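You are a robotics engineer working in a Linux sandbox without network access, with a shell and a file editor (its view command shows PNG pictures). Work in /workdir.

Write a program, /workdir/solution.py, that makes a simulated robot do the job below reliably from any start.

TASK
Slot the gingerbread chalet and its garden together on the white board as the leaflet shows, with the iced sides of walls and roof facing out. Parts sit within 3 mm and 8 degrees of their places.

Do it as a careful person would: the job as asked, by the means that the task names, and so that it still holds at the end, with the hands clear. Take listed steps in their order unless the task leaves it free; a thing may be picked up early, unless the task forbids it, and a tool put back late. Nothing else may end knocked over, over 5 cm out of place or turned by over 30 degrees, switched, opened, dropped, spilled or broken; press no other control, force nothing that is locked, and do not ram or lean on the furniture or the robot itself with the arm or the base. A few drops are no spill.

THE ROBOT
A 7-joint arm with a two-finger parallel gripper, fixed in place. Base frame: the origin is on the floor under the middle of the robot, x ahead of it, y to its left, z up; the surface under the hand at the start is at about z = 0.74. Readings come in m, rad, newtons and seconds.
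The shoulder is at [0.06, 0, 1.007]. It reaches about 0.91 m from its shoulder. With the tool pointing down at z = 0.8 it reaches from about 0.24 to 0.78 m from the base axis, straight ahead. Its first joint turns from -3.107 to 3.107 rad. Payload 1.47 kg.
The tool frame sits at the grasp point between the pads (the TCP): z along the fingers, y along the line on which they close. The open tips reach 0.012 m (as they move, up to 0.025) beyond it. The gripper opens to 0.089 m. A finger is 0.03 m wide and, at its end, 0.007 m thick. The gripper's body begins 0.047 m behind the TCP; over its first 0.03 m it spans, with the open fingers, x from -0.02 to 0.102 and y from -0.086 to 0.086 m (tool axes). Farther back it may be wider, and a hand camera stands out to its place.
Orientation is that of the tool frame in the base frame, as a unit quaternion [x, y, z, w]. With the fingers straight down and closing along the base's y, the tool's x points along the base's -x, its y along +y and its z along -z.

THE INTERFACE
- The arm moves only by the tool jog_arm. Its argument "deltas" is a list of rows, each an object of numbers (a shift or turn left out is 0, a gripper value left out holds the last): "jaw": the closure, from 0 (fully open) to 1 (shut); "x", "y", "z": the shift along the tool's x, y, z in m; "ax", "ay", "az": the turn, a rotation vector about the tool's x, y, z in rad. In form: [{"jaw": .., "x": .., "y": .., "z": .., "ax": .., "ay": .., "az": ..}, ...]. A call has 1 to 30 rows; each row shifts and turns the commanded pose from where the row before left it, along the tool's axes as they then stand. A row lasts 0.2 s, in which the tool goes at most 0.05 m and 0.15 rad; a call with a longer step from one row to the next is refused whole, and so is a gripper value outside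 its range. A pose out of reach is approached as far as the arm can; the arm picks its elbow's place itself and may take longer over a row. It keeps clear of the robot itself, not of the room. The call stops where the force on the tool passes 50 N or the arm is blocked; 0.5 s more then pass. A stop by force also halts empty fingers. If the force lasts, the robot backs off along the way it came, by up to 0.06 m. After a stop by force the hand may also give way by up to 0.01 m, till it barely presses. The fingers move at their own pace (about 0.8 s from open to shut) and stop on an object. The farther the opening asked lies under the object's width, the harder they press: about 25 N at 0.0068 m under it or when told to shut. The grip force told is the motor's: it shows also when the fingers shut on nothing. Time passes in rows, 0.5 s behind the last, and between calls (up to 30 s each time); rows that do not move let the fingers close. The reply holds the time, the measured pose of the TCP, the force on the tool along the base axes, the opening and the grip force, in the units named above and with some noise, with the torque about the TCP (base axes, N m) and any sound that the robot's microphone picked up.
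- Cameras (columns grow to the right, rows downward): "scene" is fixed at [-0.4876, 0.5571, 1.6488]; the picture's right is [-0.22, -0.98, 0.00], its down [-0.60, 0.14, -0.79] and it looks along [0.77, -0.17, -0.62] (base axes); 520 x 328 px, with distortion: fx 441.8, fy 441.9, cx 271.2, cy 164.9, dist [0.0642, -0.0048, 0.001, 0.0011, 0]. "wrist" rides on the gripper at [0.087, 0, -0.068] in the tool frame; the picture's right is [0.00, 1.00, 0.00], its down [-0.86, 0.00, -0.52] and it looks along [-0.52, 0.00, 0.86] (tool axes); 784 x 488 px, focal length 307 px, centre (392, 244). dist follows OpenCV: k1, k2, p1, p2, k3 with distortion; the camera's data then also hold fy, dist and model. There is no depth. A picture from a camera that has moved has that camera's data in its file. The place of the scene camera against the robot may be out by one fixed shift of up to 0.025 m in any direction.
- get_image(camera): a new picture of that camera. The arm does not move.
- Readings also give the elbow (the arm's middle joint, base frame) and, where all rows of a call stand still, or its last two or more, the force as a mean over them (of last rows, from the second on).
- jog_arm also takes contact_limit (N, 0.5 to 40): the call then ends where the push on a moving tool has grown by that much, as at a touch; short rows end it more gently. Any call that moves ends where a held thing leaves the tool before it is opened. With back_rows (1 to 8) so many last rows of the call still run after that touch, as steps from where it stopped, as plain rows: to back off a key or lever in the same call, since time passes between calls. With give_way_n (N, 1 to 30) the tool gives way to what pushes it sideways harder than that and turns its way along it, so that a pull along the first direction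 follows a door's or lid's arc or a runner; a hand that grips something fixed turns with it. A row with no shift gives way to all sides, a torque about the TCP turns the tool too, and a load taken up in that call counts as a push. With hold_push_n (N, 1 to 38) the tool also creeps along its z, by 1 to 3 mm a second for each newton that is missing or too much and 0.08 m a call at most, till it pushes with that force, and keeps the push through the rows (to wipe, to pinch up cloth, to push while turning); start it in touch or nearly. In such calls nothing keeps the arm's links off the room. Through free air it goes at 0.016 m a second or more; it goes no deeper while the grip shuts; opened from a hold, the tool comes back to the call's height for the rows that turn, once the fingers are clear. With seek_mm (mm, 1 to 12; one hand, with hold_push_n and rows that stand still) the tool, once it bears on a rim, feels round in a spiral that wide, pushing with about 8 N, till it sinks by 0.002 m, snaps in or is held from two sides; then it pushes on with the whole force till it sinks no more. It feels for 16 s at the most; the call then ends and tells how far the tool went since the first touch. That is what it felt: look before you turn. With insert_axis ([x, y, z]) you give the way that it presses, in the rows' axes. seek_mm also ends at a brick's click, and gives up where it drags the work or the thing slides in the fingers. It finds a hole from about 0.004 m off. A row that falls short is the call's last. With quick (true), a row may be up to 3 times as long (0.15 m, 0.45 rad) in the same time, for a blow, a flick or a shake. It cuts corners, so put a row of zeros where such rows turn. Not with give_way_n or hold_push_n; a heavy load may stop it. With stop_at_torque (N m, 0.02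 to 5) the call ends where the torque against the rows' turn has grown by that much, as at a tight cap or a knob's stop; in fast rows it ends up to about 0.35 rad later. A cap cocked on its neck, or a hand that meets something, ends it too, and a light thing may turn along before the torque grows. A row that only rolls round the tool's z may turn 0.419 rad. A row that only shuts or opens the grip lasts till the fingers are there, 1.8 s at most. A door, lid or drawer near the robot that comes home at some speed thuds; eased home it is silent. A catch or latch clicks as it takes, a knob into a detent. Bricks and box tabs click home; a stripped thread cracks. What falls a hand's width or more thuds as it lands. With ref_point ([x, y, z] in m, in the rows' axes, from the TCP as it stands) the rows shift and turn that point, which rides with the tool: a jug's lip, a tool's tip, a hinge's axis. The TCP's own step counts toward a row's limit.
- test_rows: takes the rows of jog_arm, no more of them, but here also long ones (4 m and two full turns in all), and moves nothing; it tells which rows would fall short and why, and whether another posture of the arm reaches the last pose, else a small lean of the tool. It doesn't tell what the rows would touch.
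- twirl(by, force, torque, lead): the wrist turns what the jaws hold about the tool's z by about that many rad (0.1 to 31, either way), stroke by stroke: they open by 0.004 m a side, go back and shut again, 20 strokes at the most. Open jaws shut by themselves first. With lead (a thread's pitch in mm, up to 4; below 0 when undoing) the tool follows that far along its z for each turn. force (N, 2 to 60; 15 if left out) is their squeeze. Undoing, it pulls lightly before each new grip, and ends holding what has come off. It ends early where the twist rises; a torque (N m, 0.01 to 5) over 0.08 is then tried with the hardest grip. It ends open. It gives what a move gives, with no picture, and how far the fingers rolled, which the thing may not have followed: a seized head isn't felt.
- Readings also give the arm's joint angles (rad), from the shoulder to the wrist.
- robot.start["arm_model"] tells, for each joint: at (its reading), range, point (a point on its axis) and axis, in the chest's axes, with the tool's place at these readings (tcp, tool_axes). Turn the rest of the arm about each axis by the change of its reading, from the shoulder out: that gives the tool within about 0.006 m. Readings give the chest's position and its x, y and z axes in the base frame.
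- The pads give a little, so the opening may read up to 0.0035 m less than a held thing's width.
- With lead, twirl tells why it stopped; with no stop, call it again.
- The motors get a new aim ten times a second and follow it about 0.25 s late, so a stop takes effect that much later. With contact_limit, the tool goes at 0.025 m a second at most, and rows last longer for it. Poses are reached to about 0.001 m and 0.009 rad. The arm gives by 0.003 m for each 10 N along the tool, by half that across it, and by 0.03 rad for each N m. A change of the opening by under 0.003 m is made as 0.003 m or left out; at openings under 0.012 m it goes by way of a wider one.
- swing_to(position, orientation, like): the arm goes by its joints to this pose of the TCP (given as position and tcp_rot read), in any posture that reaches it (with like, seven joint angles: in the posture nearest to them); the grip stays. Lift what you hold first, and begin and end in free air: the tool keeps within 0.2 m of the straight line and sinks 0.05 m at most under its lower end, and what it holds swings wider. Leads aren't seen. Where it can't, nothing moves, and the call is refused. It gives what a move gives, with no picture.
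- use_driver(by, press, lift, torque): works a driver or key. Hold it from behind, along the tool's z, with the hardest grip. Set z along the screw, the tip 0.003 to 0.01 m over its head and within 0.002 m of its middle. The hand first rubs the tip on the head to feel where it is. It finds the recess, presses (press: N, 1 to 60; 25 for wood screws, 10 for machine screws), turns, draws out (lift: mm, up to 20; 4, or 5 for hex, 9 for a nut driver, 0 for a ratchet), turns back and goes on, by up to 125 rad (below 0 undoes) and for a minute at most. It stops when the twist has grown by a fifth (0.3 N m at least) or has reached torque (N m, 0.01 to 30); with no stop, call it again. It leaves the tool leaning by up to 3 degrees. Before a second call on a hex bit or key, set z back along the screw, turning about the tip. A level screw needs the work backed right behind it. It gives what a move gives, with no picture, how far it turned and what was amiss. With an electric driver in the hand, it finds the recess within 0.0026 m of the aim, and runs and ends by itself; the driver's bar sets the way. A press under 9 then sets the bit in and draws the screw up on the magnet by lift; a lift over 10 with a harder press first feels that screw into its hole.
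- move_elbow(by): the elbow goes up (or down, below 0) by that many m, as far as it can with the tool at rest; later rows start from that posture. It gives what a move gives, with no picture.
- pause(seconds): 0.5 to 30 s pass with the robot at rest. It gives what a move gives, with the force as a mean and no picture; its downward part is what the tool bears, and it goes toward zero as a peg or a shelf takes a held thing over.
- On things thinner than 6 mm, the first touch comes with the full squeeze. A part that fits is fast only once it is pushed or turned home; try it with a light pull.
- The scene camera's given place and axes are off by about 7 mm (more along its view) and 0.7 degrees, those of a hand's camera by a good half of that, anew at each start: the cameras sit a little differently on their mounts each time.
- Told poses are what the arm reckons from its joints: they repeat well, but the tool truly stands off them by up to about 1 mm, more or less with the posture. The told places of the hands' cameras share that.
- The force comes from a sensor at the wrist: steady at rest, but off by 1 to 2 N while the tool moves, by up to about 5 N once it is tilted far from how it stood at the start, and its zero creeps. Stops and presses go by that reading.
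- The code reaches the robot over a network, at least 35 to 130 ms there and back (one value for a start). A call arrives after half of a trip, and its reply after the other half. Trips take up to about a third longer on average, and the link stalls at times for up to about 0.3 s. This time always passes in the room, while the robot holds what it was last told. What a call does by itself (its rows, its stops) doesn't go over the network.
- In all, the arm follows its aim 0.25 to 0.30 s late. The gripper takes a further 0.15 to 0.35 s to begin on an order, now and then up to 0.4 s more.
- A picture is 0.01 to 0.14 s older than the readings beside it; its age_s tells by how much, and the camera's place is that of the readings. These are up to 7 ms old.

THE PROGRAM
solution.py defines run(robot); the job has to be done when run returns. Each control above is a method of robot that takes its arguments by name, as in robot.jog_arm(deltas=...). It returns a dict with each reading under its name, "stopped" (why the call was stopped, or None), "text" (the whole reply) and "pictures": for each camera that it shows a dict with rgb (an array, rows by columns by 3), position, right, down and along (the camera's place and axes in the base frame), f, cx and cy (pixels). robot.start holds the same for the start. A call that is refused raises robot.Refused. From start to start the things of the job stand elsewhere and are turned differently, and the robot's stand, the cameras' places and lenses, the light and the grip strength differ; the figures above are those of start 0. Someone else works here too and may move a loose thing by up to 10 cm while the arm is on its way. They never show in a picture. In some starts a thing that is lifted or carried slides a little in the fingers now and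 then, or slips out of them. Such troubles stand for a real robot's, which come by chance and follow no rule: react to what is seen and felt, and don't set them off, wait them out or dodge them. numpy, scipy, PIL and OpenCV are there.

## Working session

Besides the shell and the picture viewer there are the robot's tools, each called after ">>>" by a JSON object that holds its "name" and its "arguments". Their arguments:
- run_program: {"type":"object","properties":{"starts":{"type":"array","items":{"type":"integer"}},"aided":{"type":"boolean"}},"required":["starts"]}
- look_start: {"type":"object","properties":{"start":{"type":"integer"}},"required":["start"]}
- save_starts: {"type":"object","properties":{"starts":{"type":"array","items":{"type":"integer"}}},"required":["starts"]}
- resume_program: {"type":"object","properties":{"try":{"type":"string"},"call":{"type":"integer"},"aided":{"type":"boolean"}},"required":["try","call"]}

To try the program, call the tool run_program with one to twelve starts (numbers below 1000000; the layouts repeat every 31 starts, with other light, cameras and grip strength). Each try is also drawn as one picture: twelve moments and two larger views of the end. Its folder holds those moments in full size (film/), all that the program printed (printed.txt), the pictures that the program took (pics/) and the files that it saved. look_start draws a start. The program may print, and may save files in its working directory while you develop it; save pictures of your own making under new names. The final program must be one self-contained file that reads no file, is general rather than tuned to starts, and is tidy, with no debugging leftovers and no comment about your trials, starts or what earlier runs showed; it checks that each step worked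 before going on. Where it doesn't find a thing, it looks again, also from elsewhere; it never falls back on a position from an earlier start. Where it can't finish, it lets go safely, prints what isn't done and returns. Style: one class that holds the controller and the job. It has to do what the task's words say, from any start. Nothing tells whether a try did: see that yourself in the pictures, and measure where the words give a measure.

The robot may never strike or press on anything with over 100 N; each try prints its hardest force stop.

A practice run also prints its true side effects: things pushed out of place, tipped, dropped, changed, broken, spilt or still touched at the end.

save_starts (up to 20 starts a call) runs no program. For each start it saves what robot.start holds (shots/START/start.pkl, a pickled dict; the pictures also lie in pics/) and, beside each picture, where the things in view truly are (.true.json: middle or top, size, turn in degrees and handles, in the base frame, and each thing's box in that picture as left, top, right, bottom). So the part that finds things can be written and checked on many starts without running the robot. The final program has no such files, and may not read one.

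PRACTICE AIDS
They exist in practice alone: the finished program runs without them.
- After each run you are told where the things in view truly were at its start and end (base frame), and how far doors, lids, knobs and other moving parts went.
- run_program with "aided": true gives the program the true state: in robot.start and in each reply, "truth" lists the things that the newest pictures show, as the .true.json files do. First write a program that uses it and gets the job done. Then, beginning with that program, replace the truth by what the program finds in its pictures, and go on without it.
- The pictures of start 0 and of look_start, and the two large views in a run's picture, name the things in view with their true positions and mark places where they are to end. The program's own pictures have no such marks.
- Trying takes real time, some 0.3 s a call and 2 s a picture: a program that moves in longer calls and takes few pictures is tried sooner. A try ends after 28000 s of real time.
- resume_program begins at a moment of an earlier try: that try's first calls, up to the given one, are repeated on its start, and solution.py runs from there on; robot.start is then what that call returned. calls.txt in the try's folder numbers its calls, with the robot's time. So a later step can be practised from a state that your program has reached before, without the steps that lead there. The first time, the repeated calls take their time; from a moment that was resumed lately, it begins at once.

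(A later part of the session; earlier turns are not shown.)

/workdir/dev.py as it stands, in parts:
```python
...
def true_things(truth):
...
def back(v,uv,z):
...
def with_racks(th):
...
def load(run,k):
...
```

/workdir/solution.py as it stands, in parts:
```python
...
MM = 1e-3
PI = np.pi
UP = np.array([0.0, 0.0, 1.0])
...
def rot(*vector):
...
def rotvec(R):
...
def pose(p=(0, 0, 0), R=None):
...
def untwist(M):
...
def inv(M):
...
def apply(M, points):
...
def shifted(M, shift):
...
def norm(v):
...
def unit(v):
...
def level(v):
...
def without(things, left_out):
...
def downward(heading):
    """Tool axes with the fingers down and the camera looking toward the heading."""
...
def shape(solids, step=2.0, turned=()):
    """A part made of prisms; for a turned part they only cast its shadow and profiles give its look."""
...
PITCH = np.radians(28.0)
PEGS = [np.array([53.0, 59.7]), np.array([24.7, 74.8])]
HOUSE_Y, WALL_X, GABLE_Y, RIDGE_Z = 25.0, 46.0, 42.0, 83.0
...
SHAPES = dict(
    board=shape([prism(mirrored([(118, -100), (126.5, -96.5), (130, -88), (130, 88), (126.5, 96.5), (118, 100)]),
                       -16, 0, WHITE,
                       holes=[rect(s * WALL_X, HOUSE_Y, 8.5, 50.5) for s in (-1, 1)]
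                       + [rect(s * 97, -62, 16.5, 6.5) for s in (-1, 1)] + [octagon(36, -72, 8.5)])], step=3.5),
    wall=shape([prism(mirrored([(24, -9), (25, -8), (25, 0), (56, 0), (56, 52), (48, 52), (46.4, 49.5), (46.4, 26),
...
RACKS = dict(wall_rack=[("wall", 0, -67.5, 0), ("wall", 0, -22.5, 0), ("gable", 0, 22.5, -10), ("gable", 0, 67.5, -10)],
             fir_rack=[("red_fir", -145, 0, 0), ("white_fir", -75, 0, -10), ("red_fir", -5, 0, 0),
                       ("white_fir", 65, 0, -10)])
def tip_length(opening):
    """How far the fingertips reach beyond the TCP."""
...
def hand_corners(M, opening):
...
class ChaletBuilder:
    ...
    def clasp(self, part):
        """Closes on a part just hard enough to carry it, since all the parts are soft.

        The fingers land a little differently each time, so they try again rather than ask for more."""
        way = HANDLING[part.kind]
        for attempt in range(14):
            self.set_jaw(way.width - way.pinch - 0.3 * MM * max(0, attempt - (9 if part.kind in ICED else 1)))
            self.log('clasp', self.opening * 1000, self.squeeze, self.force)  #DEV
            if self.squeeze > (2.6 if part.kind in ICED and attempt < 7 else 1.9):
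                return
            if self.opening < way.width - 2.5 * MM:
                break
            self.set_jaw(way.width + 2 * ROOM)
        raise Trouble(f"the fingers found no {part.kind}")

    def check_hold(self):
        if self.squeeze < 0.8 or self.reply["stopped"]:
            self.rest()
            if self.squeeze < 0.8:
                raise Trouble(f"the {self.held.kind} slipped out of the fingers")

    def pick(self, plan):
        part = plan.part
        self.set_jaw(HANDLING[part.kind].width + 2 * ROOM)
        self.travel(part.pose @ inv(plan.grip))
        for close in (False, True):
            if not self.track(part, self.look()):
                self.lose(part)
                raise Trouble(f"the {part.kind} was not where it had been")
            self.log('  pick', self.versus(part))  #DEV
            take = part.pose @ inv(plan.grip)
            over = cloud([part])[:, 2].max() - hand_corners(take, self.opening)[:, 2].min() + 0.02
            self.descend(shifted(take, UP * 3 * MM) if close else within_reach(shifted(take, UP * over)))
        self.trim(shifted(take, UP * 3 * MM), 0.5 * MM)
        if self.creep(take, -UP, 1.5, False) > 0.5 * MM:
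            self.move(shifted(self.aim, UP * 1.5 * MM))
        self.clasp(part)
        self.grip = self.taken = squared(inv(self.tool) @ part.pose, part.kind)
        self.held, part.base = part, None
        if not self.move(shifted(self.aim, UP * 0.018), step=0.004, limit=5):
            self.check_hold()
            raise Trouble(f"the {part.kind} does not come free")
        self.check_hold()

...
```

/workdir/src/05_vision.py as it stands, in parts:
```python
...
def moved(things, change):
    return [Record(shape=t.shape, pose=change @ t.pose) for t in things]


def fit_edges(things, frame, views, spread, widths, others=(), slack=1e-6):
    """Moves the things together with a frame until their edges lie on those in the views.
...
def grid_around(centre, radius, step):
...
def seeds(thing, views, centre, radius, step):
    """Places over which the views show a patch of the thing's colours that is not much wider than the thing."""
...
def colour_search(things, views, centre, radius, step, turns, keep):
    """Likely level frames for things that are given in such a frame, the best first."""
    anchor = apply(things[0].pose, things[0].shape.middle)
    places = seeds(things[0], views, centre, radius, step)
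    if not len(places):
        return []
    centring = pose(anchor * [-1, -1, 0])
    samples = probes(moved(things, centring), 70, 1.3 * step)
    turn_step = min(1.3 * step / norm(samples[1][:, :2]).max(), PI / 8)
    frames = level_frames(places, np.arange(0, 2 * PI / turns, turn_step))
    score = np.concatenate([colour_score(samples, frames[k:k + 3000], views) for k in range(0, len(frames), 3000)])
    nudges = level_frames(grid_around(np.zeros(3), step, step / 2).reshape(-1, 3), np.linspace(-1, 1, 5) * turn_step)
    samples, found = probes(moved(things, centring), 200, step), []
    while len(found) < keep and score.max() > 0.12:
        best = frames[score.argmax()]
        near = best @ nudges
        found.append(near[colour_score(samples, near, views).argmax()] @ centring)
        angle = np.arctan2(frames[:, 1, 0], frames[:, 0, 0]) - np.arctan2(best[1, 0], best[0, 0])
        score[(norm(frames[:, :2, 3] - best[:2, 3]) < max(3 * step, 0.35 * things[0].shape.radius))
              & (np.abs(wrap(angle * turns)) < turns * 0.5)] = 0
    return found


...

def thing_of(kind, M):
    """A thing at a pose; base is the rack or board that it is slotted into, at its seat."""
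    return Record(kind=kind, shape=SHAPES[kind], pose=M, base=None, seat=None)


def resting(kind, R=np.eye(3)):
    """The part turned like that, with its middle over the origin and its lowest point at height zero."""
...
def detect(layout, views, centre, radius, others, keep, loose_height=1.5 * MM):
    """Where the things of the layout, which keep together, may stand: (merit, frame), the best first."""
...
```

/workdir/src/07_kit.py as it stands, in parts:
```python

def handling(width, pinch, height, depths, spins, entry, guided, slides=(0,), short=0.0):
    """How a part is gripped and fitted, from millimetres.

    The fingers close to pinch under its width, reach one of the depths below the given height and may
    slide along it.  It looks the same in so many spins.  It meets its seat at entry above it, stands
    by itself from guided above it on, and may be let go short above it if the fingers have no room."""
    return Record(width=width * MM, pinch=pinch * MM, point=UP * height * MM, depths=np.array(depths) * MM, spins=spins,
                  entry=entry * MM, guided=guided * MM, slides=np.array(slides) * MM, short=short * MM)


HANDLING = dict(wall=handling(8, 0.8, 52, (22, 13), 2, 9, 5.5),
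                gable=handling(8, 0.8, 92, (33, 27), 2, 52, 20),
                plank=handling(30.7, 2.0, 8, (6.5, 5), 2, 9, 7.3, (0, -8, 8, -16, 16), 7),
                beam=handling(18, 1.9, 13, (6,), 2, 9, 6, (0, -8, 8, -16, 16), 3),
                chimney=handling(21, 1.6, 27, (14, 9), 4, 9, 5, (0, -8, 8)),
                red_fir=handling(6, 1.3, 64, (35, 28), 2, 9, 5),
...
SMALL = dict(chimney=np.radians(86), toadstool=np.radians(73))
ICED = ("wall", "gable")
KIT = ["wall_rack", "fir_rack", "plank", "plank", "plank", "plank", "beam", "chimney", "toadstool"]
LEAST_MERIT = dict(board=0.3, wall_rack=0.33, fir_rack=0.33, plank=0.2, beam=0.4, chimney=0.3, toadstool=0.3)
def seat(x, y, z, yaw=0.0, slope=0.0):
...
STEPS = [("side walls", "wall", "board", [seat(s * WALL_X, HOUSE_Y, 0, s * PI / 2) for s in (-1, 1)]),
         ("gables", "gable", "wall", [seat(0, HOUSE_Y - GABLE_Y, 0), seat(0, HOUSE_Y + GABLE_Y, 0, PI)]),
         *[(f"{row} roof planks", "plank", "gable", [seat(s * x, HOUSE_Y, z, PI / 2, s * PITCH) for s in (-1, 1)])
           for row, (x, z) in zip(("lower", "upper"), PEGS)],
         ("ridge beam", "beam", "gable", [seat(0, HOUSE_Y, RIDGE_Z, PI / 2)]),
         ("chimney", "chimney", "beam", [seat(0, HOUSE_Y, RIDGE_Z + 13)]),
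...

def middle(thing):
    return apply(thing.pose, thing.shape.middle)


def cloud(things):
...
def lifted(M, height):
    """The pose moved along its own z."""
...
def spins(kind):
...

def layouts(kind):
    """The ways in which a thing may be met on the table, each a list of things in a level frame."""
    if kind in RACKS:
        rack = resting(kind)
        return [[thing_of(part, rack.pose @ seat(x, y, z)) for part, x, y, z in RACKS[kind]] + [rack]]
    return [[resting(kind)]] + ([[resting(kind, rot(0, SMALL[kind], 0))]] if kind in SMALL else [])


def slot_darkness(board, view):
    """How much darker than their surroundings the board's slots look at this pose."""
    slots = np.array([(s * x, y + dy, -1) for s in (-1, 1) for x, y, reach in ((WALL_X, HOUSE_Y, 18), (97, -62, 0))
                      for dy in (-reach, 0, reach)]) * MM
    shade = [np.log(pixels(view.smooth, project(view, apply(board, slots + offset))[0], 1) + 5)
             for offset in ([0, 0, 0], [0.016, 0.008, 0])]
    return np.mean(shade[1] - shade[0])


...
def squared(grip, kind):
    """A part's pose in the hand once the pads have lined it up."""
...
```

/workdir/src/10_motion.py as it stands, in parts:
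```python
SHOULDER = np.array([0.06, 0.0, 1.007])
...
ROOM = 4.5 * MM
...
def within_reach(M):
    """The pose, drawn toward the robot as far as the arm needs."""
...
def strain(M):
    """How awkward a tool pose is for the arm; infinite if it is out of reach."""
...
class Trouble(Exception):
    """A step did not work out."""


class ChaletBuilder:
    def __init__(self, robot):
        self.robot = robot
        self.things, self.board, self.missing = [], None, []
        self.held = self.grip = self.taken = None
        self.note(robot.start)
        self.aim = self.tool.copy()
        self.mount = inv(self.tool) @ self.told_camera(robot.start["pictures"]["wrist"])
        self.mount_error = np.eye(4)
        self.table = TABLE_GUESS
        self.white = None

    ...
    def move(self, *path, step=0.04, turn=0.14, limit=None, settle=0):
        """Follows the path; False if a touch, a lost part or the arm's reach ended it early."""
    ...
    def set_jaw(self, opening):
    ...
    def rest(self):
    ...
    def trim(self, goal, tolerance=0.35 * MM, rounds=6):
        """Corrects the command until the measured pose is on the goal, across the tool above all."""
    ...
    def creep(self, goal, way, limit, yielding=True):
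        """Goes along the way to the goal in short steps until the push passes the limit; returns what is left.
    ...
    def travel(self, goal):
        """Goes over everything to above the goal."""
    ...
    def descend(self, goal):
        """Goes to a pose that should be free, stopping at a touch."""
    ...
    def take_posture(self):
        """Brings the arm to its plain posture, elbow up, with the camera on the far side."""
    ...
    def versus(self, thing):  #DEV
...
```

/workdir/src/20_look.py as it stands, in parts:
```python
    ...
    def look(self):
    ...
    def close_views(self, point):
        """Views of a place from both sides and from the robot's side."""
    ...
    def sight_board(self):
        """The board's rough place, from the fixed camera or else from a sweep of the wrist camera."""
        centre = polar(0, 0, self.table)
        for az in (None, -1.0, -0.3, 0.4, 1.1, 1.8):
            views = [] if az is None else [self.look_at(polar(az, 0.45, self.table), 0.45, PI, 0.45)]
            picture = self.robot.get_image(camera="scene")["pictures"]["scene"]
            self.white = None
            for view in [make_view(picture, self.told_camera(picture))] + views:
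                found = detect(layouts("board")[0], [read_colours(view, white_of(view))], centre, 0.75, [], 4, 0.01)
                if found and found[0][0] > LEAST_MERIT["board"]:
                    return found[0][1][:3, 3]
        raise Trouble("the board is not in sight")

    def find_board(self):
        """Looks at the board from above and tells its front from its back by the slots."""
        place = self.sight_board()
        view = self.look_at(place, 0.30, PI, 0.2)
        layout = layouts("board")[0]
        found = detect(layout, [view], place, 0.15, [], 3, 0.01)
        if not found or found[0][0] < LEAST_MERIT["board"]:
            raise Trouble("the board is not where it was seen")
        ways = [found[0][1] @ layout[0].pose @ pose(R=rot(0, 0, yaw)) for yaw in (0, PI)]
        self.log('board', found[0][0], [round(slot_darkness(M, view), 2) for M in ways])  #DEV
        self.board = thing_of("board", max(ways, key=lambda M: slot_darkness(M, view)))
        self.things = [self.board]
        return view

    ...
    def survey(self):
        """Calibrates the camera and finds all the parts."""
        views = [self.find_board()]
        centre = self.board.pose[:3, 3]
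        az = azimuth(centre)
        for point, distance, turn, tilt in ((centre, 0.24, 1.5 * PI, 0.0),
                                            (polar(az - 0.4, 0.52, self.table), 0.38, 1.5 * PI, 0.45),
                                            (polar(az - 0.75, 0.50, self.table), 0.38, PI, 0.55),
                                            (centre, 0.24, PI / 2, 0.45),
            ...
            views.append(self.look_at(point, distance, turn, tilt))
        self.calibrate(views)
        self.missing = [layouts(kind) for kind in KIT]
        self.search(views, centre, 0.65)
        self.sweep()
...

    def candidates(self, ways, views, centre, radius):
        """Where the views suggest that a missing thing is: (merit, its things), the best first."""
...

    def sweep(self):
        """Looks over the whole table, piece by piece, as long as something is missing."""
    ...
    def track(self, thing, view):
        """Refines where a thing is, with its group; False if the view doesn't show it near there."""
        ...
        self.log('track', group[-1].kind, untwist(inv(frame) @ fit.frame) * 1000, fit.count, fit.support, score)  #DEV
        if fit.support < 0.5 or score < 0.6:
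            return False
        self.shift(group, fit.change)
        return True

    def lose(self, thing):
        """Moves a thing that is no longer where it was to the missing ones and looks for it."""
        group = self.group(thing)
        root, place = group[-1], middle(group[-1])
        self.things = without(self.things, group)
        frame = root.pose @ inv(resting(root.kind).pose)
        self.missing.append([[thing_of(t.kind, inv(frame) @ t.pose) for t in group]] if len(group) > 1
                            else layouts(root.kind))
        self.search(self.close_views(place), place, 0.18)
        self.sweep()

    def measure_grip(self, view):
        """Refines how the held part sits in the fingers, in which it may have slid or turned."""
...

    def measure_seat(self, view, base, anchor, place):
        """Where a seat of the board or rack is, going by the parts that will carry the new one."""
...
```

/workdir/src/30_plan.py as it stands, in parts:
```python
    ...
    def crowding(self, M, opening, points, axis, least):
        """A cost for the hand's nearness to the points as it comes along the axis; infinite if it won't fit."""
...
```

```bash
cd /workdir && cp -r src src_ctx3 && python3 - <<'EOF'
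import re
def sub(path, old, new, count=1):
    s=open(path).read()
    assert old in s, (path, old)
    open(path,'w').write(s.replace(old,new,count))

# vision
sub('src/05_vision.py','''    return [Record(shape=t.shape, pose=change @ t.pose) for t in things]''',
'''    return [thing_of(t.kind, change @ t.pose) for t in things]''')
sub('src/05_vision.py','''def thing_of(kind, M):
    """A thing at a pose; base is the rack or board that it is slotted into, at its seat."""
    return Record(kind=kind, shape=SHAPES[kind], pose=M, base=None, seat=None)''',
'''def thing_of(kind, M, base=None, seat=None):
    """A thing at a pose; base is the rack or board that it is slotted into, at its seat."""
    return Record(kind=kind, shape=SHAPES[kind], pose=M, base=base, seat=seat)''')
sub('src/05_vision.py','''    places = seeds(things[0], views, centre, radius, step)
    if not len(places):
        return []
''','''    if len(things) > 1 and radius < 0.2:
        anchor, places = things[-1].pose[:3, 3], grid_around(centre, radius, step).reshape(-1, 3)
        places = places[norm(places - centre) < radius]
    else:
        places = seeds(things[0], views, centre, radius, step)
    if not len(places):
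        return []
''')

# kit
sub('src/07_kit.py','''def handling(width, pinch, height, depths, spins, entry, guided, slides=(0,), short=0.0):''',
'''def handling(carrier, width, pinch, height, depths, spins, entry, guided, slides=(0,), short=0.0):''')
sub('src/07_kit.py','''    The fingers close to pinch under its width, reach one of the depths below the given height and may
    slide along it.  It looks the same in so many spins.  It meets its seat at entry above it, stands
    by itself from guided above it on, and may be let go short above it if the fingers have no room."""
    return Record(width=width * MM, pinch=pinch * MM, point=UP * height * MM, depths=np.array(depths) * MM, spins=spins,
                  entry=entry * MM, guided=guided * MM, slides=np.array(slides) * MM, short=short * MM)''',
'''    The fingers close to pinch under its width, reach one of the depths below the given height and may
    slide along it.  It looks the same in so many spins.  It meets its carrier at entry above its seat,
    stands by itself from guided above it on, and may be let go short of it if the fingers have no room."""
    return Record(carrier=carrier, width=width * MM, pinch=pinch * MM, point=UP * height * MM,
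                  depths=np.array(depths) * MM, spins=spins, entry=entry * MM, guided=guided * MM,
                  slides=np.array(slides) * MM, short=short * MM)''')
s=open('src/07_kit.py').read()
for k,c in dict(wall='board',gable='wall',plank='gable',beam='gable',chimney='beam',red_fir='board',white_fir='red_fir',toadstool='board').items():
    s=re.sub(rf'\b{k}=handling\(',f'{k}=handling("{c}", ',s)
a=s.index('STEPS = ');b=s.index('def middle')
s=s[:a]+'''STEPS = [("side walls", "wall", [seat(s * WALL_X, HOUSE_Y, 0, s * PI / 2) for s in (-1, 1)]),
         ("gables", "gable", [seat(0, HOUSE_Y - GABLE_Y, 0), seat(0, HOUSE_Y + GABLE_Y, 0, PI)]),
         *[(f"{row} roof planks", "plank", [seat(s * x, HOUSE_Y, z, PI / 2, s * PITCH) for s in (-1, 1)])
           for row, (x, z) in zip(("lower", "upper"), PEGS)],
         ("ridge beam", "beam", [seat(0, HOUSE_Y, RIDGE_Z, PI / 2)]),
         ("chimney", "chimney", [seat(0, HOUSE_Y, RIDGE_Z + 13)]),
         ("red-dotted fir halves", "red_fir", [seat(s * 97, -62, 0) for s in (-1, 1)]),
         ("white-dotted fir halves", "white_fir", [seat(s * 97, -62, 0, PI / 2) for s in (-1, 1)]),
         ("toadstool", "toadstool", [seat(36, -72, 0)])]
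PARKING = [seat(0, y, 0) for y in (-67.5, 22.5, 67.5)]
NUDGES = np.array([(0, 0), (1, 0), (-1, 0), (0, 0.9), (0, -0.9), (2, 0), (-2, 0)]) * MM


'''+s[b:]
a=s.index('def layouts');b=s.index('def slot_darkness')
s=s[:a]+'''def new_group(kind):
    """A thing with all that it holds at the outset; the thing itself comes last."""
    root = thing_of(kind, np.eye(4))
    return [thing_of(part, seat(*at), root, seat(*at)) for part, *at in RACKS.get(kind, [])] + [root]


def layouts(group):
    """The ways in which a group may be met on the table, each a list of things in a level frame."""
    root = group[-1]
    turns = [np.eye(3)] + ([rot(0, SMALL[root.kind], 0)] if root.kind in SMALL else [])
    return [moved(group, resting(root.kind, R).pose @ inv(root.pose)) for R in turns]


def outline_gap(thing, points):
    """How near the points come to the thing, seen from above."""
    outline = cv2.convexHull(cloud([thing])[:, :2].astype(np.float32))
    near = points[norm(level(points - middle(thing))) < thing.shape.radius + 0.05][::3]
    return min((-cv2.pointPolygonTest(outline, (float(x), float(y)), True) for x, y, _ in near), default=0.05)


'''+s[b:]
open('src/07_kit.py','w').write(s)

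sub('src/10_motion.py','''        self.held = self.grip = self.taken = None
''','''        self.held = self.grip = self.taken = self.origin = None
''')

# look
s=open('src/20_look.py').read()
s=s.replace('detect(layouts("board")[0], [read','detect([resting("board")], [read').replace('''        layout = layouts("board")[0]
        found = detect(layout, [view]''','''        layout = [resting("board")]
        found = detect(layout, [view]''')
s=s.replace('self.missing = [layouts(kind) for kind in KIT]','self.missing = [new_group(kind) for kind in KIT]')
a=s.index('    def candidates');b=s.index('    def sweep')
s=s[:a]+'''    def candidates(self, group, views, centre, radius):
        """Where the views suggest that a missing group is: (merit, its things), the best first."""
        kind, found = group[-1].kind, []
        rise = 3 * MM if kind in SMALL else 0.0
        keep = 4 if len(group) > 1 else 14 if radius > 0.2 else 6
        for layout in layouts(group):
            for score, frame in detect(layout, views, np.r_[centre[:2], self.table + rise], radius, self.things,
                                       keep, 1.5 * MM + 1.5 * rise):
                things = moved(layout, frame)
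                if not any(t.kind == kind and norm(middle(t) - middle(things[-1])) < 0.028 for t in self.things):
                    found.append((score / LEAST_MERIT[kind], things))
        return sorted(found, key=lambda entry: -entry[0])

    def search(self, views, centre, radius, second_looks=3):
        """Searches the views for the missing things; doubtful sightings and small parts get a closer look."""
        for group in list(self.missing):
            kind, tried = group[-1].kind, []
            for score, things in self.candidates(group, views, centre, radius):
                place = middle(things[-1])
                if score < 0.35 or len(tried) >= second_looks:
                    break
                if any(norm(place - other) < 0.04 for other in tried):
                    continue
                self.log('search', kind, score, place)  #DEV
                if score < 1.25 or kind in SMALL:
                    tried.append(place)
                    score, things = (self.candidates(group, self.close_views(place), place, 0.06) + [(0, None)])[0]
                    self.log('  close', score)  #DEV
                if score > 1:
                    self.shift(group, things[-1].pose @ inv(group[-1].pose))
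                    self.things += group
                    self.missing = without(self.missing, [group])
                    break

'''+s[b:]
s=s.replace('''        if fit.support < 0.5 or score < 0.6:
            return False
''','''        if (fit.support < 0.5 or score < 0.6) and (fit.support < 0.68 or fit.count < 300):
            return False
''')
a=s.index('    def lose');b=s.index('    def measure_grip')
s=s[:a]+'''    def lose(self, thing):
        """Counts a thing that is no longer where it was as missing and looks for it."""
        group = self.group(thing)
        place = np.r_[middle(group[-1])[:2], self.table]
        self.things = without(self.things, group)
        self.missing.append(group)
        self.search(self.close_views(place), place, 0.15)
        self.sweep()

'''+s[b:]
a=s.index('    def measure_seat')
s=s[:a]+'''    def measure_seat(self, view, kind, base, place):
        """Where a seat of the board or rack is, going by the parts that carry a part of this kind."""
        if not self.track(base, view):
            raise Astray(base)
        frame = base.pose @ place
        carriers = [t for t in self.things if t.base is base and t.kind == HANDLING[kind].carrier
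                    and norm(t.pose[:3, 3] - frame[:3, 3]) < 0.11]
        if not carriers:
            return frame
        fit = fit_edges(carriers, frame, [view], [0.5 * MM] * 3 + [0.004] * 3, [1.5 * MM, MM],
                        without(self.things, carriers))
        self.log('anchor', untwist(inv(frame) @ fit.frame) * 1000, fit.count, fit.support)  #DEV
        return fit.frame

    def misfit(self, part, frame, views):
        """How a part is off its seat at this frame, or None if the views don't show it there."""
        way, others = HANDLING[part.kind], without(self.things, [part])
        starts = [lifted(frame, height) for height in np.arange(0, way.guided + 3 * MM, 3 * MM)]
        fits = [fit_edges([thing_of(part.kind, M)], M, views, [MM, MM, 2 * MM, 0.03, 0.03, 0.015],
                          [3 * MM, 2 * MM, MM], others) for M in starts]
        fit = max(fits, key=lambda f: f.support)
        self.log('  misfit', part.kind, untwist(inv(frame) @ fit.frame) * 1000, fit.count, [round(float(f.support), 2) for f in fits], self.versus(thing_of(part.kind, frame)))  #DEV
        return untwist(inv(frame) @ fit.frame) if fit.support > 0.55 else None
'''
open('src/20_look.py','w').write(s)

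sub('src/10_motion.py','''    """A step did not work out."""

''','''    """A step did not work out."""


class Astray(Trouble):
    """A thing is not where it was."""

    def __init__(self, thing):
        super().__init__(f"the {thing.kind} is not where it was")
        self.thing = thing

''')
EOF
cat > src/40_job.py <<'EOF'

    # ------------------------------------------------------------------ handling

    def clasp(self, part):
        """Closes on a part just hard enough to carry it, since all the parts are soft.

        The fingers land a little differently each time, so they try again rather than ask for more."""
        way = HANDLING[part.kind]
        for attempt in range(14):
            self.set_jaw(way.width - way.pinch - 0.3 * MM * max(0, attempt - (9 if part.kind in ICED else 1)))
            self.log('clasp', self.opening * 1000, self.squeeze, self.force)  #DEV
            if self.squeeze > (2.6 if part.kind in ICED and attempt < 7 else 1.9):
                return
            self.set_jaw(way.width + 2 * ROOM)
        raise Astray(part)

    def check_hold(self):
        if self.squeeze < 0.8 or self.reply["stopped"]:
            self.rest()
            if self.squeeze < 0.8:
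                raise Trouble(f"the {self.held.kind} slipped out of the fingers")

    def pick(self, part, grip):
        """Takes a part after measuring it from above and again from close by."""
        self.set_jaw(HANDLING[part.kind].width + 2 * ROOM)
        self.travel(part.pose @ inv(grip))
        for close in (False, True):
            if not self.track(part, self.look()):
                raise Astray(part)
            self.log('  pick', self.versus(part))  #DEV
            take = part.pose @ inv(grip)
            over = cloud([part])[:, 2].max() - hand_corners(take, self.opening)[:, 2].min() + 0.02
            self.descend(shifted(take, UP * 3 * MM) if close else within_reach(shifted(take, UP * over)))
        self.trim(shifted(take, UP * 3 * MM), 0.5 * MM)
        if self.creep(take, -UP, 1.5, False) > 0.5 * MM:
            self.move(shifted(self.aim, UP * 1.5 * MM))
        self.clasp(part)
        self.grip = self.taken = squared(inv(self.tool) @ part.pose, part.kind)
        self.origin = thing_of(part.kind, part.pose, part.base, part.seat)
        self.held, part.base, part.seat = part, None, None
        if not self.move(shifted(self.aim, UP * 0.018), step=0.004, limit=5):
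            self.check_hold()
            raise Trouble(f"the {part.kind} does not come free")
        self.check_hold()

    def insert(self, plan):
        """Feels the held part into its seat, a little to one side or another if it stays on the rim."""
        part, way = self.held, HANDLING[self.held.kind]

        def above(height):
            return lifted(frame, height) @ plan.turn @ inv(self.grip)

        def measure():
            self.check_hold()
            view = self.look()
            self.measure_grip(view)
            found = self.measure_seat(view, part.kind, plan.base, plan.seat)
            self.log('  held', self.versus(part), 'board', self.versus(plan.base), 'to go', untwist(inv(found @ plan.turn) @ part.pose) * 1000)  #DEV
            return found

        frame = plan.base.pose @ plan.seat
        self.travel(above(way.entry + 0.025))
        frame = measure()
        self.descend(above(way.entry + 0.018))
        for nudge in NUDGES:
            frame = measure()
            axis, across = frame[:3, 2], self.tool[:3, 1]
            frame = shifted(frame, nudge @ [np.cross(axis, across), across])
            self.descend(above(way.entry + 0.005))
            self.trim(above(way.entry + 0.005))
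            left = self.creep(above(plan.short - MM), -axis, 1.6) + plan.short - MM
            frame = measure()
            height = apply(inv(frame), part.pose[:3, 3])[2]
            self.log('  DOWN', part.kind, nudge * 1000, left * 1000, height * 1000, 'short', plan.short * 1000)  #DEV
            if height < way.guided:
                return axis
            self.taken = self.grip
            self.move(shifted(self.aim, axis * (way.entry + 0.008 - height)), step=0.004)
        raise Trouble(f"the {part.kind} does not go in")

    def release(self, axis):
        """Eases off, opens the fingers a little and draws them back."""
        self.move(shifted(self.aim, axis * 0.8 * MM))
        self.set_jaw(HANDLING[self.held.kind].width + 7 * MM)
        self.held = None
        self.move(within_reach(shifted(self.aim, axis * 0.05)), step=0.01, settle=1)

    def press(self, part, frame, height):
        """Pushes a part that sits too high down its seat with the closed fingertips."""
        self.set_jaw(0.0)
        top = lifted(frame, part.shape.points[:, 2].max() + tip_length(0.0))
        goals = [top @ pose(R=downward(turn) @ rot(0, pitch, 0)) for turn in (0, PI) for pitch in (0, -0.2, 0.2)]
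        goal = min(goals, key=lambda M: strain(M) + norm(rotvec(inv(self.tool) @ M)))
        start = shifted(goal, frame[:3, 2] * (height + 0.004))
        self.travel(shifted(start, frame[:3, 2] * 0.02))
        self.descend(shifted(start, frame[:3, 2] * 0.02))
        self.descend(start)
        self.trim(start, 0.6 * MM)
        left = self.creep(shifted(goal, -frame[:3, 2] * 2 * MM), -frame[:3, 2], 2.5, False)
        self.log('  PRESSED', left * 1000 - 2)  #DEV
        self.move(within_reach(shifted(self.aim, frame[:3, 2] * 0.04)), step=0.01, settle=1)

    def secure(self, part):
        """Checks that a part which was let go is down in its seat, and presses it down if not."""
        for _ in range(3):
            view = self.look()
            frame = self.measure_seat(view, part.kind, part.base, part.seat)
            off = self.misfit(part, frame, [view])
            if off is None:
                off = self.misfit(part, frame, self.close_views(middle(part)))
            if off is None:
                part.base = part.seat = None
                raise Astray(part)
            if off[2] < 1.8 * MM and norm(off[3:5]) < 0.04:
                return
            self.press(part, frame, off[2])
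        print(f"the {part.kind} may not be fully down")

    def place(self, plan):
        part = self.held
        self.release(self.insert(plan))
        part.base, part.seat = plan.base, plan.seat @ plan.turn
        part.pose = part.base.pose @ part.seat
        self.secure(part)

    def put_back(self):
        """Returns the held part to where it was taken from."""
        part, origin = self.held, self.origin
        if origin.base is not None:
            self.place(Record(base=origin.base, seat=origin.seat, turn=np.eye(4), short=0.0))
            return
        goal = origin.pose @ inv(self.grip)
        self.travel(goal)
        self.descend(shifted(goal, UP * 6 * MM))
        self.creep(shifted(goal, -UP * 3 * MM), -UP, 1.0, False)
        self.release(UP)

    def drag(self, part, shift):
        """Slides a plank or the beam over the table with the closed fingertips on its top."""
        self.set_jaw(0.0)
        for _ in range(2):
            touch = self.fingering(part, shift)
            if touch is None:
                raise Trouble(f"the {part.kind} is out of reach")
            self.travel(touch)
            if not self.track(part, self.look()):
                raise Astray(part)
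        self.descend(shifted(touch, UP * 5 * MM))
        self.trim(shifted(touch, UP * 5 * MM), MM)
        for _ in range(int(np.ceil(norm(shift) / 0.02))):
            if not self.move(shifted(self.aim, UP * 2 * MM)):
                break
            self.creep(pose(np.r_[self.tool[:2, 3], touch[2, 3] - 4 * MM]), -UP, 2.5, False)
            step = shift / np.ceil(norm(shift) / 0.02)
            self.move(shifted(self.aim, step), step=0.005)
            part.pose = shifted(part.pose, step)
        self.move(within_reach(shifted(self.aim, UP * 0.05)), step=0.02)
        self.relocate(part)

    # ------------------------------------------------------------------ the job

    def seated(self, place):
        """The part that sits at this seat of the board, if any."""
        return next((t for t in self.things if t.base is self.board and norm(t.seat[:3, 3] - place[:3, 3]) < MM
                     and t.kind == next(kind for _, kind, seats in STEPS if any(place is s for s in seats))), None)

    def carry(self, plan):
        """Takes a part to its seat; it stays in the hand if the base has to be found again."""
        self.log('PLAN', plan.part.kind, plan.cost, plan.short * 1000, untwist(plan.grip), plan.base.kind)  #DEV
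        self.pick(plan.part, plan.grip)
        try:
            self.place(plan)
        except Astray as astray:
            if self.held is None or astray.thing is not plan.base:
                raise
            self.relocate(plan.base)
            self.place(plan)

    def park(self, part):
        """Stands a small part in the emptied rack of the walls; False if it can't be taken there."""
        for rack in (t for t in self.things if t.kind == "wall_rack"):
            slots = [s for s in PARKING if all(norm(t.seat[:3, 3] - s[:3, 3]) > 0.03 for t in self.group(rack)[:-1])]
            plan = self.plan(part, rack, slots)
            if plan:
                self.carry(plan)
                return True
        return False

    def advance(self, kind, seats):
        """Puts a part of this kind on one of the seats, or makes way for that."""
        parts = [t for t in self.things if t.kind == kind and t.base is not self.board]
        if not parts:
            self.sweep()
            raise Trouble(f"no {kind} was in sight")
        plans = [self.plan(part, self.board, seats) for part in parts if not self.small_ones_by(part, 3 * MM)]
        plan = min(filter(None, plans), key=lambda p: p.cost, default=None)
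        if plan:
            return self.carry(plan)
        for part in parts:
            if any(self.park(small) for small in self.small_ones_by(part, 0.04)):
                return
        for part in parts:
            if kind in SMALL and part.base is None and self.park(part):
                return
            shift = self.better_place(part, seats) if kind in ("plank", "beam") else None
            if shift is not None:
                return self.drag(part, shift)
        raise Trouble(f"no {kind} can be taken where it is")

    def recover(self, trouble):
        """Empties the hand after a step that went wrong and looks for what is no longer where it was."""
        print(trouble)
        self.log('TROUBLE', trouble)  #DEV
        self.rest()
        self.aim = self.tool.copy()
        part = self.held
        if part is not None and self.squeeze > 0.8:
            self.put_back()
        elif part is not None:
            self.held = None
            self.relocate(part)
        if isinstance(trouble, Astray):
            self.relocate(trouble.thing)

    def do_step(self, kind, seats):
        troubles, trouble = 0, None
        while troubles < 6:
            try:
                if trouble is not None:
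                    self.recover(trouble)
                trouble = None
                self.checkpoint()  #DEV
                free = [place for place in seats if self.seated(place) is None]
                if not free:
                    return True
                self.advance(kind, free)
            except (Trouble, self.robot.Refused) as raised:
                troubles, trouble = troubles + 1, raised
        return False

    def build(self):
        self.take_posture()
        self.set_jaw(0.012)
        self.survey()
        self.assemble()

    def assemble(self):
        for name, kind, seats in STEPS:
            if not self.do_step(kind, seats):
                print(f"not done: the {name}")
                return
        self.travel(self.aim)
        print("done")

    def checkpoint(self):  #DEV
        __import__('pickle').dump({k: v for k, v in vars(self).items() if k not in ('robot', 'reply')}, open(f'state{self.reply["t"]:07.1f}.pkl', 'wb'))  #DEV


def run(robot):
    ChaletBuilder(robot).build()
EOF
cat >> src/30_plan.py <<'EOF'

    def small_ones_by(self, part, gap):
        """The loose small parts that stand on the part or within the gap of it."""
        return [t for t in without(self.things, [part])
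                if t.kind in SMALL and t.base is None and outline_gap(part, cloud([t])) < gap]

    def fingering(self, part, shift):
        """A pose, leaning outward as little as may be, in which the closed tips rest on the middle of the part."""
        top = np.r_[middle(part)[:2], cloud([part])[:, 2].max()]
        points, options = cloud(without(self.things, [part])), []
        for turn, lean in itertools.product(np.arange(4) * PI / 2, np.radians(np.arange(10, 50, 5))):
            R = part.pose[:3, :3] @ downward(turn)
            R = rot(lean * np.cross(-UP, R[:, 1] * np.sign(R[:, 1] @ level(top - SHOULDER)))) @ R
            tips = hand_corners(pose(R=R), 0.0)[:16]
            M = pose(top - tips[np.argsort(tips[:, 2])[:2]].mean(0), R)
            cost = lean + turn % PI + strain(shifted(M, UP * 0.02))
            if cost < np.inf:
                options.append((cost + sum(self.crowding(shifted(M, share * shift), 0.0, points, UP, 2 * MM)
                                           for share in (0, 0.5, 1)), M))
        cost, M = min(options, key=lambda option: option[0], default=(np.inf, None))
        return M if cost < np.inf else None

    def better_place(self, part, seats):
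        """A shift over the free table after which the part can be taken to one of the seats, or None."""
        start, points = part.pose, cloud(without(self.things, [part]))
        inward, best = unit(level(SHOULDER - middle(part))), (np.inf, None)
        least = min(outline_gap(part, points), 0.008)
        for angle in (0, 0.4, -0.4, 0.8, -0.8, 1.3, -1.3, 2.0, -2.0, PI):
            for distance in np.arange(0.01, 0.125, 0.01):
                shift = distance * rot(0, 0, angle) @ inward
                part.pose = shifted(start, shift)
                if outline_gap(part, points) < least - MM or 15 * distance > best[0]:
                    break
                plan = self.plan(part, self.board, seats) if round(distance / 0.01) % 2 == 0 else None
                part.pose = start
                if plan and plan.cost + 15 * distance < best[0] and self.fingering(part, shift) is not None:
                    best = (plan.cost + 15 * distance, shift)
        part.pose = start
        return best[1]
EOF
python3 - <<'EOF'
s=open('/workdir/src/20_look.py').read()
s=s.replace('''    def lose(self, thing):
        """Counts a thing that is no longer where it was as missing and looks for it."""''','''    def relocate(self, thing):
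        """Counts a thing that is no longer where it was as missing and looks for it."""''')
open('/workdir/src/20_look.py','w').write(s)
EOF
cat > resume.sh <<'EOF'
#!/bin/bash
# ./resume.sh RUN T [epilogue.py] : solution.py = src + state of that run's checkpoint at time T; prints the call number
cd /workdir
python3 - "$@" <<'PY'
import sys,glob,base64,zlib,pickle
run,T=sys.argv[1],float(sys.argv[2])
d=glob.glob(f'runs/{run}*')[0]
f=min(glob.glob(d+'/state*.pkl'),key=lambda f:abs(float(f.split('state')[1][:-4])-T));t=float(f.split('state')[1][:-4])
st=pickle.load(open(f,'rb'))
for th in st['things']+[x for g in st['missing'] for x in g]+[x for x in [st['origin']] if x]: th.shape=None
blob=base64.b64encode(zlib.compress(pickle.dumps(st))).decode()
calls=[l.split() for l in open(d+'/calls.txt')]
calls=[c for c in calls if c[0].isdigit()]
k=min(range(len(calls)),key=lambda i:abs(float(calls[i][1])-t))
while k+1<len(calls) and calls[k+1][3]=='get_image' and 0: k+=1
src=''.join(open(x).read() for x in sorted(glob.glob('src/*.py')))
src+=f'''

def restored(robot):
    import pickle,zlib,base64
    b=ChaletBuilder.__new__(ChaletBuilder);b.__dict__.update(pickle.loads(zlib.decompress(base64.b64decode("{blob}"))));b.robot=robot
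    for t in b.things+[x for g in b.missing for x in g]: t.shape=SHAPES[t.kind]
    b.rest()
    return b
def run(robot):
    restored(robot).assemble()
'''
if len(sys.argv)>3: src+=open(sys.argv[3]).read()
open('solution.py','w').write(src)
print(d,f,'call',calls[k])
PY
EOF
chmod +x resume.sh
cat > t8.py <<'EOF'
# offline planner test on the true layouts
exec(open('/workdir/dev.py').read())
import json
class Dry(ChaletBuilder):
    def log(self,*a): pass
    def checkpoint(self): pass
    def sweep(self): pass
    def carry(self,p):
        take=p.part.pose@inv(p.grip)
        self.line+=('PARK:' if p.base is not self.board else '')+f'{p.part.kind[:2]} {p.cost:.1f}'+(f'/s{p.short*1000:.0f}' if p.short else '')+(f'/p{np.degrees(np.arccos(-take[2,2])):.0f}' if take[2,2]>-.999 else '')+' '
        p.part.base,p.part.seat=p.base,p.seat@p.turn;p.part.pose=p.base.pose@p.part.seat
    def drag(self,part,shift):
        M=self.fingering(part,shift)
        self.line+=f'DRAG:{part.kind[:2]} {norm(shift)*1000:.0f}/l{np.degrees(np.arccos(-M[2,2])):.0f} ';part.pose=shifted(part.pose,shift)
    def recover(self,t): raise RuntimeError(t)
def scene(k):
    t=json.load(open(glob.glob(f'/workdir/shots/{k}/pics/*scene.true.json')[0]))['things']
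    th=[]
    for x in with_racks(true_things(t)):
        y=thing_of(x.kind,x.pose);y.tilt=getattr(x,'tilt',0)
        if y.tilt>45:
            lay=layouts([y])[1][0];y.pose=pose(np.r_[x.centre[:2],.74],x.pose[:3,:3])@lay.pose
        th.append(y)
    for y in th:
        if y.kind in ICED or y.kind.endswith('_fir'):
            y.base=th[-2] if y.kind in ICED else th[-1];y.seat=inv(y.base.pose)@y.pose
    b=Dry.__new__(Dry);b.things=th;b.board=th[0];b.table=.74;b.held=None;b.robot=Record(Refused=KeyError);b.line=f'{k}: '
    return b
if __name__=='__main__':
  for k in map(int,sys.argv[1:]):
    b=scene(k);t0=time.time()
    try:
        for name,kind,seats in STEPS: b.do_step(kind,seats)
    except RuntimeError as e: b.line+='FAIL '+str(e)
    print(b.line,f'[{time.time()-t0:.0f}s]',flush=True)
EOF
./build.sh; python3 t8.py 2 6 7 9 16 21 25 30
```

```text
1536 solution.py
2: wa 0.0 wa 0.3 ga 0.0 ga 0.0 pl 0.0 pl 0.0 pl 3.2/s5 pl 3.7/s6/p10 DRAG:be 120/l30 be 1.6 ch 0.2 re 0.0 re 0.4 wh 2.0/s14 wh 2.0/s14 to 0.9/p10  [4s]
6: wa 0.1 wa 0.5 ga 0.0 ga 0.0 pl 0.0 pl 0.0 pl 3.2/s6 PARK:to 0.1 pl 3.2/s6 be 1.5 ch 1.9/p10 re 0.0 re 1.4/p20 wh 2.0/s14 wh 2.4/s14 to 1.8/p10  [10s]
7: wa 0.0 wa 0.3 ga 0.0 ga 0.0 pl 0.0 pl 0.0 pl 3.7/s6/p10 PARK:to 0.0 pl 3.4/s6 be 2.8/p20 FAIL no chimney can be taken where it is [1s]
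9: wa 0.0 wa 0.3 ga 0.0 ga 0.0 pl 0.0 pl 0.0 pl 3.2/s6 pl 3.2/s6 be 1.9 FAIL no chimney can be taken where it is [2s]
16: wa 0.0 wa 0.3 ga 0.0 ga 0.0 pl 0.0 pl 0.2 pl 3.5/s6 PARK:ch 1.3/p10 pl 4.5/s6/p20 be 1.5 ch 0.0 re 0.0 re 0.7/p10 wh 2.1/s14 wh 2.1/s14 to 0.9/p10  [2s]
21: wa 0.1 wa 0.3 ga 0.0 ga 0.0 pl 0.0 pl 0.0 pl 3.4/s6 pl 3.4/s6 DRAG:be 60/l15 be 1.7 ch 1.0 re 0.0 re 0.3 wh 2.0/s14 wh 2.0/s14 to 2.9/p20  [11s]
25: wa 0.1 wa 0.6 ga 0.0 ga 0.1 pl 0.0 pl 0.0 pl 3.2/s6 pl 3.2/s6 be 1.8 FAIL no chimney can be taken where it is [1s]
30: wa 0.0 wa 0.3 ga 0.0 ga 0.0 pl 0.0 pl 0.0 pl 3.4/s6 DRAG:pl 60/l30 pl 4.0/s6/p10 be 2.8/p20 ch 0.3 re 0.6 re 2.4/p20 wh 2.5/s14 wh 3.2/s12/p10 to 2.5/p20  [7s]
```

>>> {"name": "run_program", "arguments": {"starts": [1,6], "aided": true}}

```text
start 1: the program ran to its end; ended at 1211 s after 1099 calls; force stops 0; side effects: none; picture: runs/022_start1/film.png
truly, at the start (base frame, m): gingerbread board middle [0.45, -0.08, 0.748], turned -89.0 degrees; gingerbread side wall middle [0.325, 0.159, 0.783], turned -86.0 degrees; gingerbread gable middle [0.415, 0.165, 0.798], turned -86.0 degrees; gingerbread side wall middle [0.37, 0.162, 0.783], turned -86.0 degrees; gingerbread gable middle [0.46, 0.168, 0.798], turned -86.0 degrees; gingerbread roof plank middle [0.292, -0.408, 0.744], turned 167.0 degrees; gingerbread roof plank middle [0.363, -0.336, 0.744], turned -7.0 degrees; gingerbread roof plank middle [0.29, -0.249, 0.744], turned 11.0 degrees; gingerbread roof plank middle [0.437, -0.331, 0.744], turned -166.0 degrees; sugar ridge beam middle [0.567, -0.311, 0.746], turned -2.0 degrees; red-dotted fir half middle [0.613, 0.134, 0.789], turned -89.0 degrees; white-dotted fir half middle [0.614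, 0.064, 0.784], turned -89.0 degrees; red-dotted fir half middle [0.615, -0.006, 0.789], turned -89.0 degrees; white-dotted fir half middle [0.616, -0.076, 0.784], turned -89.0 degrees; gingerbread chimney middle [0.545, 0.115, 0.759], turned 111.0 degrees; marzipan toadstool middle [0.297, -0.169, 0.759], turned -85.0 degrees
truly, at the end (base frame, m): gingerbread board middle [0.45, -0.079, 0.748], turned -89.0 degrees; gingerbread side wall middle [0.476, -0.125, 0.777], turned 1.0 degrees; gingerbread gable middle [0.434, -0.08, 0.802], turned -89.0 degrees; gingerbread side wall middle [0.475, -0.033, 0.777], turned -179.0 degrees; gingerbread gable middle [0.518, -0.078, 0.802], turned 91.0 degrees; gingerbread roof plank middle [0.475, -0.052, 0.834], turned -89.0 degrees; gingerbread roof plank middle [0.475, -0.023, 0.819], turned 91.0 degrees; gingerbread roof plank middle [0.476, -0.106, 0.834], turned 91.0 degrees; gingerbread roof plank middle [0.476, -0.134, 0.819], turned -89.0 degrees; sugar ridge beam middle [0.476, -0.079, 0.845], turned -89.0 degrees; red-dotted fir half middle [0.613, 0.134, 0.789], turned -89.0 degrees; white-dotted fir half middle [0.614, 0.064, 0.784], turned -89.0 degrees; red-dotted fir half middle [0.615, -0.006, 0.789], turned -89.0 degrees; white-dotted fir half middle [0.616, -0.076, 0.784], turned -89.0 degrees; gingerbread chimney middle [0.545, 0.115, 0.759], turned 111.0 degrees; marzipan toadstool middle [0.29, -0.153, 0.75], turned -26.0 degrees
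the wall_rack is not where it was
the plank may not be fully down
the chimney slipped out of the fingers
the arm was stopped on its way
the arm was stopped on its way
the arm was stopped on its way
the arm was stopped on its way
not done: the chimney

start 6: the program ran to its end; ended at 1268 s after 1070 calls; force stops 0; side effects: none; picture: runs/022_start6/film.png
truly, at the start (base frame, m): gingerbread board middle [0.282, 0.416, 0.748], turned -47.0 degrees; gingerbread side wall middle [0.035, 0.479, 0.783], turned -39.0 degrees; gingerbread gable middle [0.092, 0.549, 0.798], turned -39.0 degrees; gingerbread side wall middle [0.064, 0.514, 0.783], turned -39.0 degrees; gingerbread gable middle [0.12, 0.584, 0.798], turned -39.0 degrees; gingerbread roof plank middle [0.393, 0.118, 0.744], turned 33.0 degrees; gingerbread roof plank middle [0.595, 0.352, 0.744], turned -151.0 degrees; gingerbread roof plank middle [0.418, 0.234, 0.744], turned -119.0 degrees; gingerbread roof plank middle [0.251, 0.23, 0.744], turned 41.0 degrees; sugar ridge beam middle [0.456, 0.279, 0.746], turned -134.0 degrees; red-dotted fir half middle [0.275, 0.692, 0.789], turned -43.0 degrees; white-dotted fir half middle [0.326, 0.644, 0.784], turned -43.0 degrees; red-dotted fir half middle [0.377, 0.596, 0.789], turned -43.0 degrees; white-dotted fir half middle [0.428, 0.548, 0.784], turned -43.0 degrees; gingerbread chimney middle [0.187, 0.726, 0.759], turned 87.0 degrees; marzipan toadstool middle [0.582, 0.388, 0.767], turned 128.0 degrees
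truly, at the end (base frame, m): gingerbread board middle [0.282, 0.417, 0.748], turned -47.0 degrees; gingerbread side wall middle [0.269, 0.468, 0.777], turned -136.0 degrees; gingerbread gable middle [0.269, 0.406, 0.802], turned -47.0 degrees; gingerbread side wall middle [0.332, 0.401, 0.777], turned 44.0 degrees; gingerbread gable middle [0.331, 0.463, 0.802], turned 134.0 degrees; gingerbread roof plank middle [0.282, 0.454, 0.834], turned -47.0 degrees; gingerbread roof plank middle [0.318, 0.415, 0.834], turned 133.0 degrees; gingerbread roof plank middle [0.262, 0.475, 0.819], turned -47.0 degrees; gingerbread roof plank middle [0.338, 0.394, 0.819], turned -47.0 degrees; sugar ridge beam middle [0.3, 0.435, 0.845], turned 133.0 degrees; red-dotted fir half middle [0.275, 0.692, 0.789], turned -43.0 degrees; white-dotted fir half middle [0.326, 0.644, 0.784], turned -43.0 degrees; red-dotted fir half middle [0.377, 0.596, 0.789], turned -43.0 degrees; white-dotted fir half middle [0.428, 0.548, 0.784], turned -43.0 degrees; gingerbread chimney middle [0.285, 0.42, 0.861], turned 43.0 degrees; marzipan toadstool middle [0.532, 0.353, 0.75], turned -29.0 degrees
the wall_rack is not where it was
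the toadstool is not where it was
the chimney is not where it was
the arm was stopped on its way
the arm was stopped on its way
the arm was stopped on its way
the arm was stopped on its way
not done: the chimney
```

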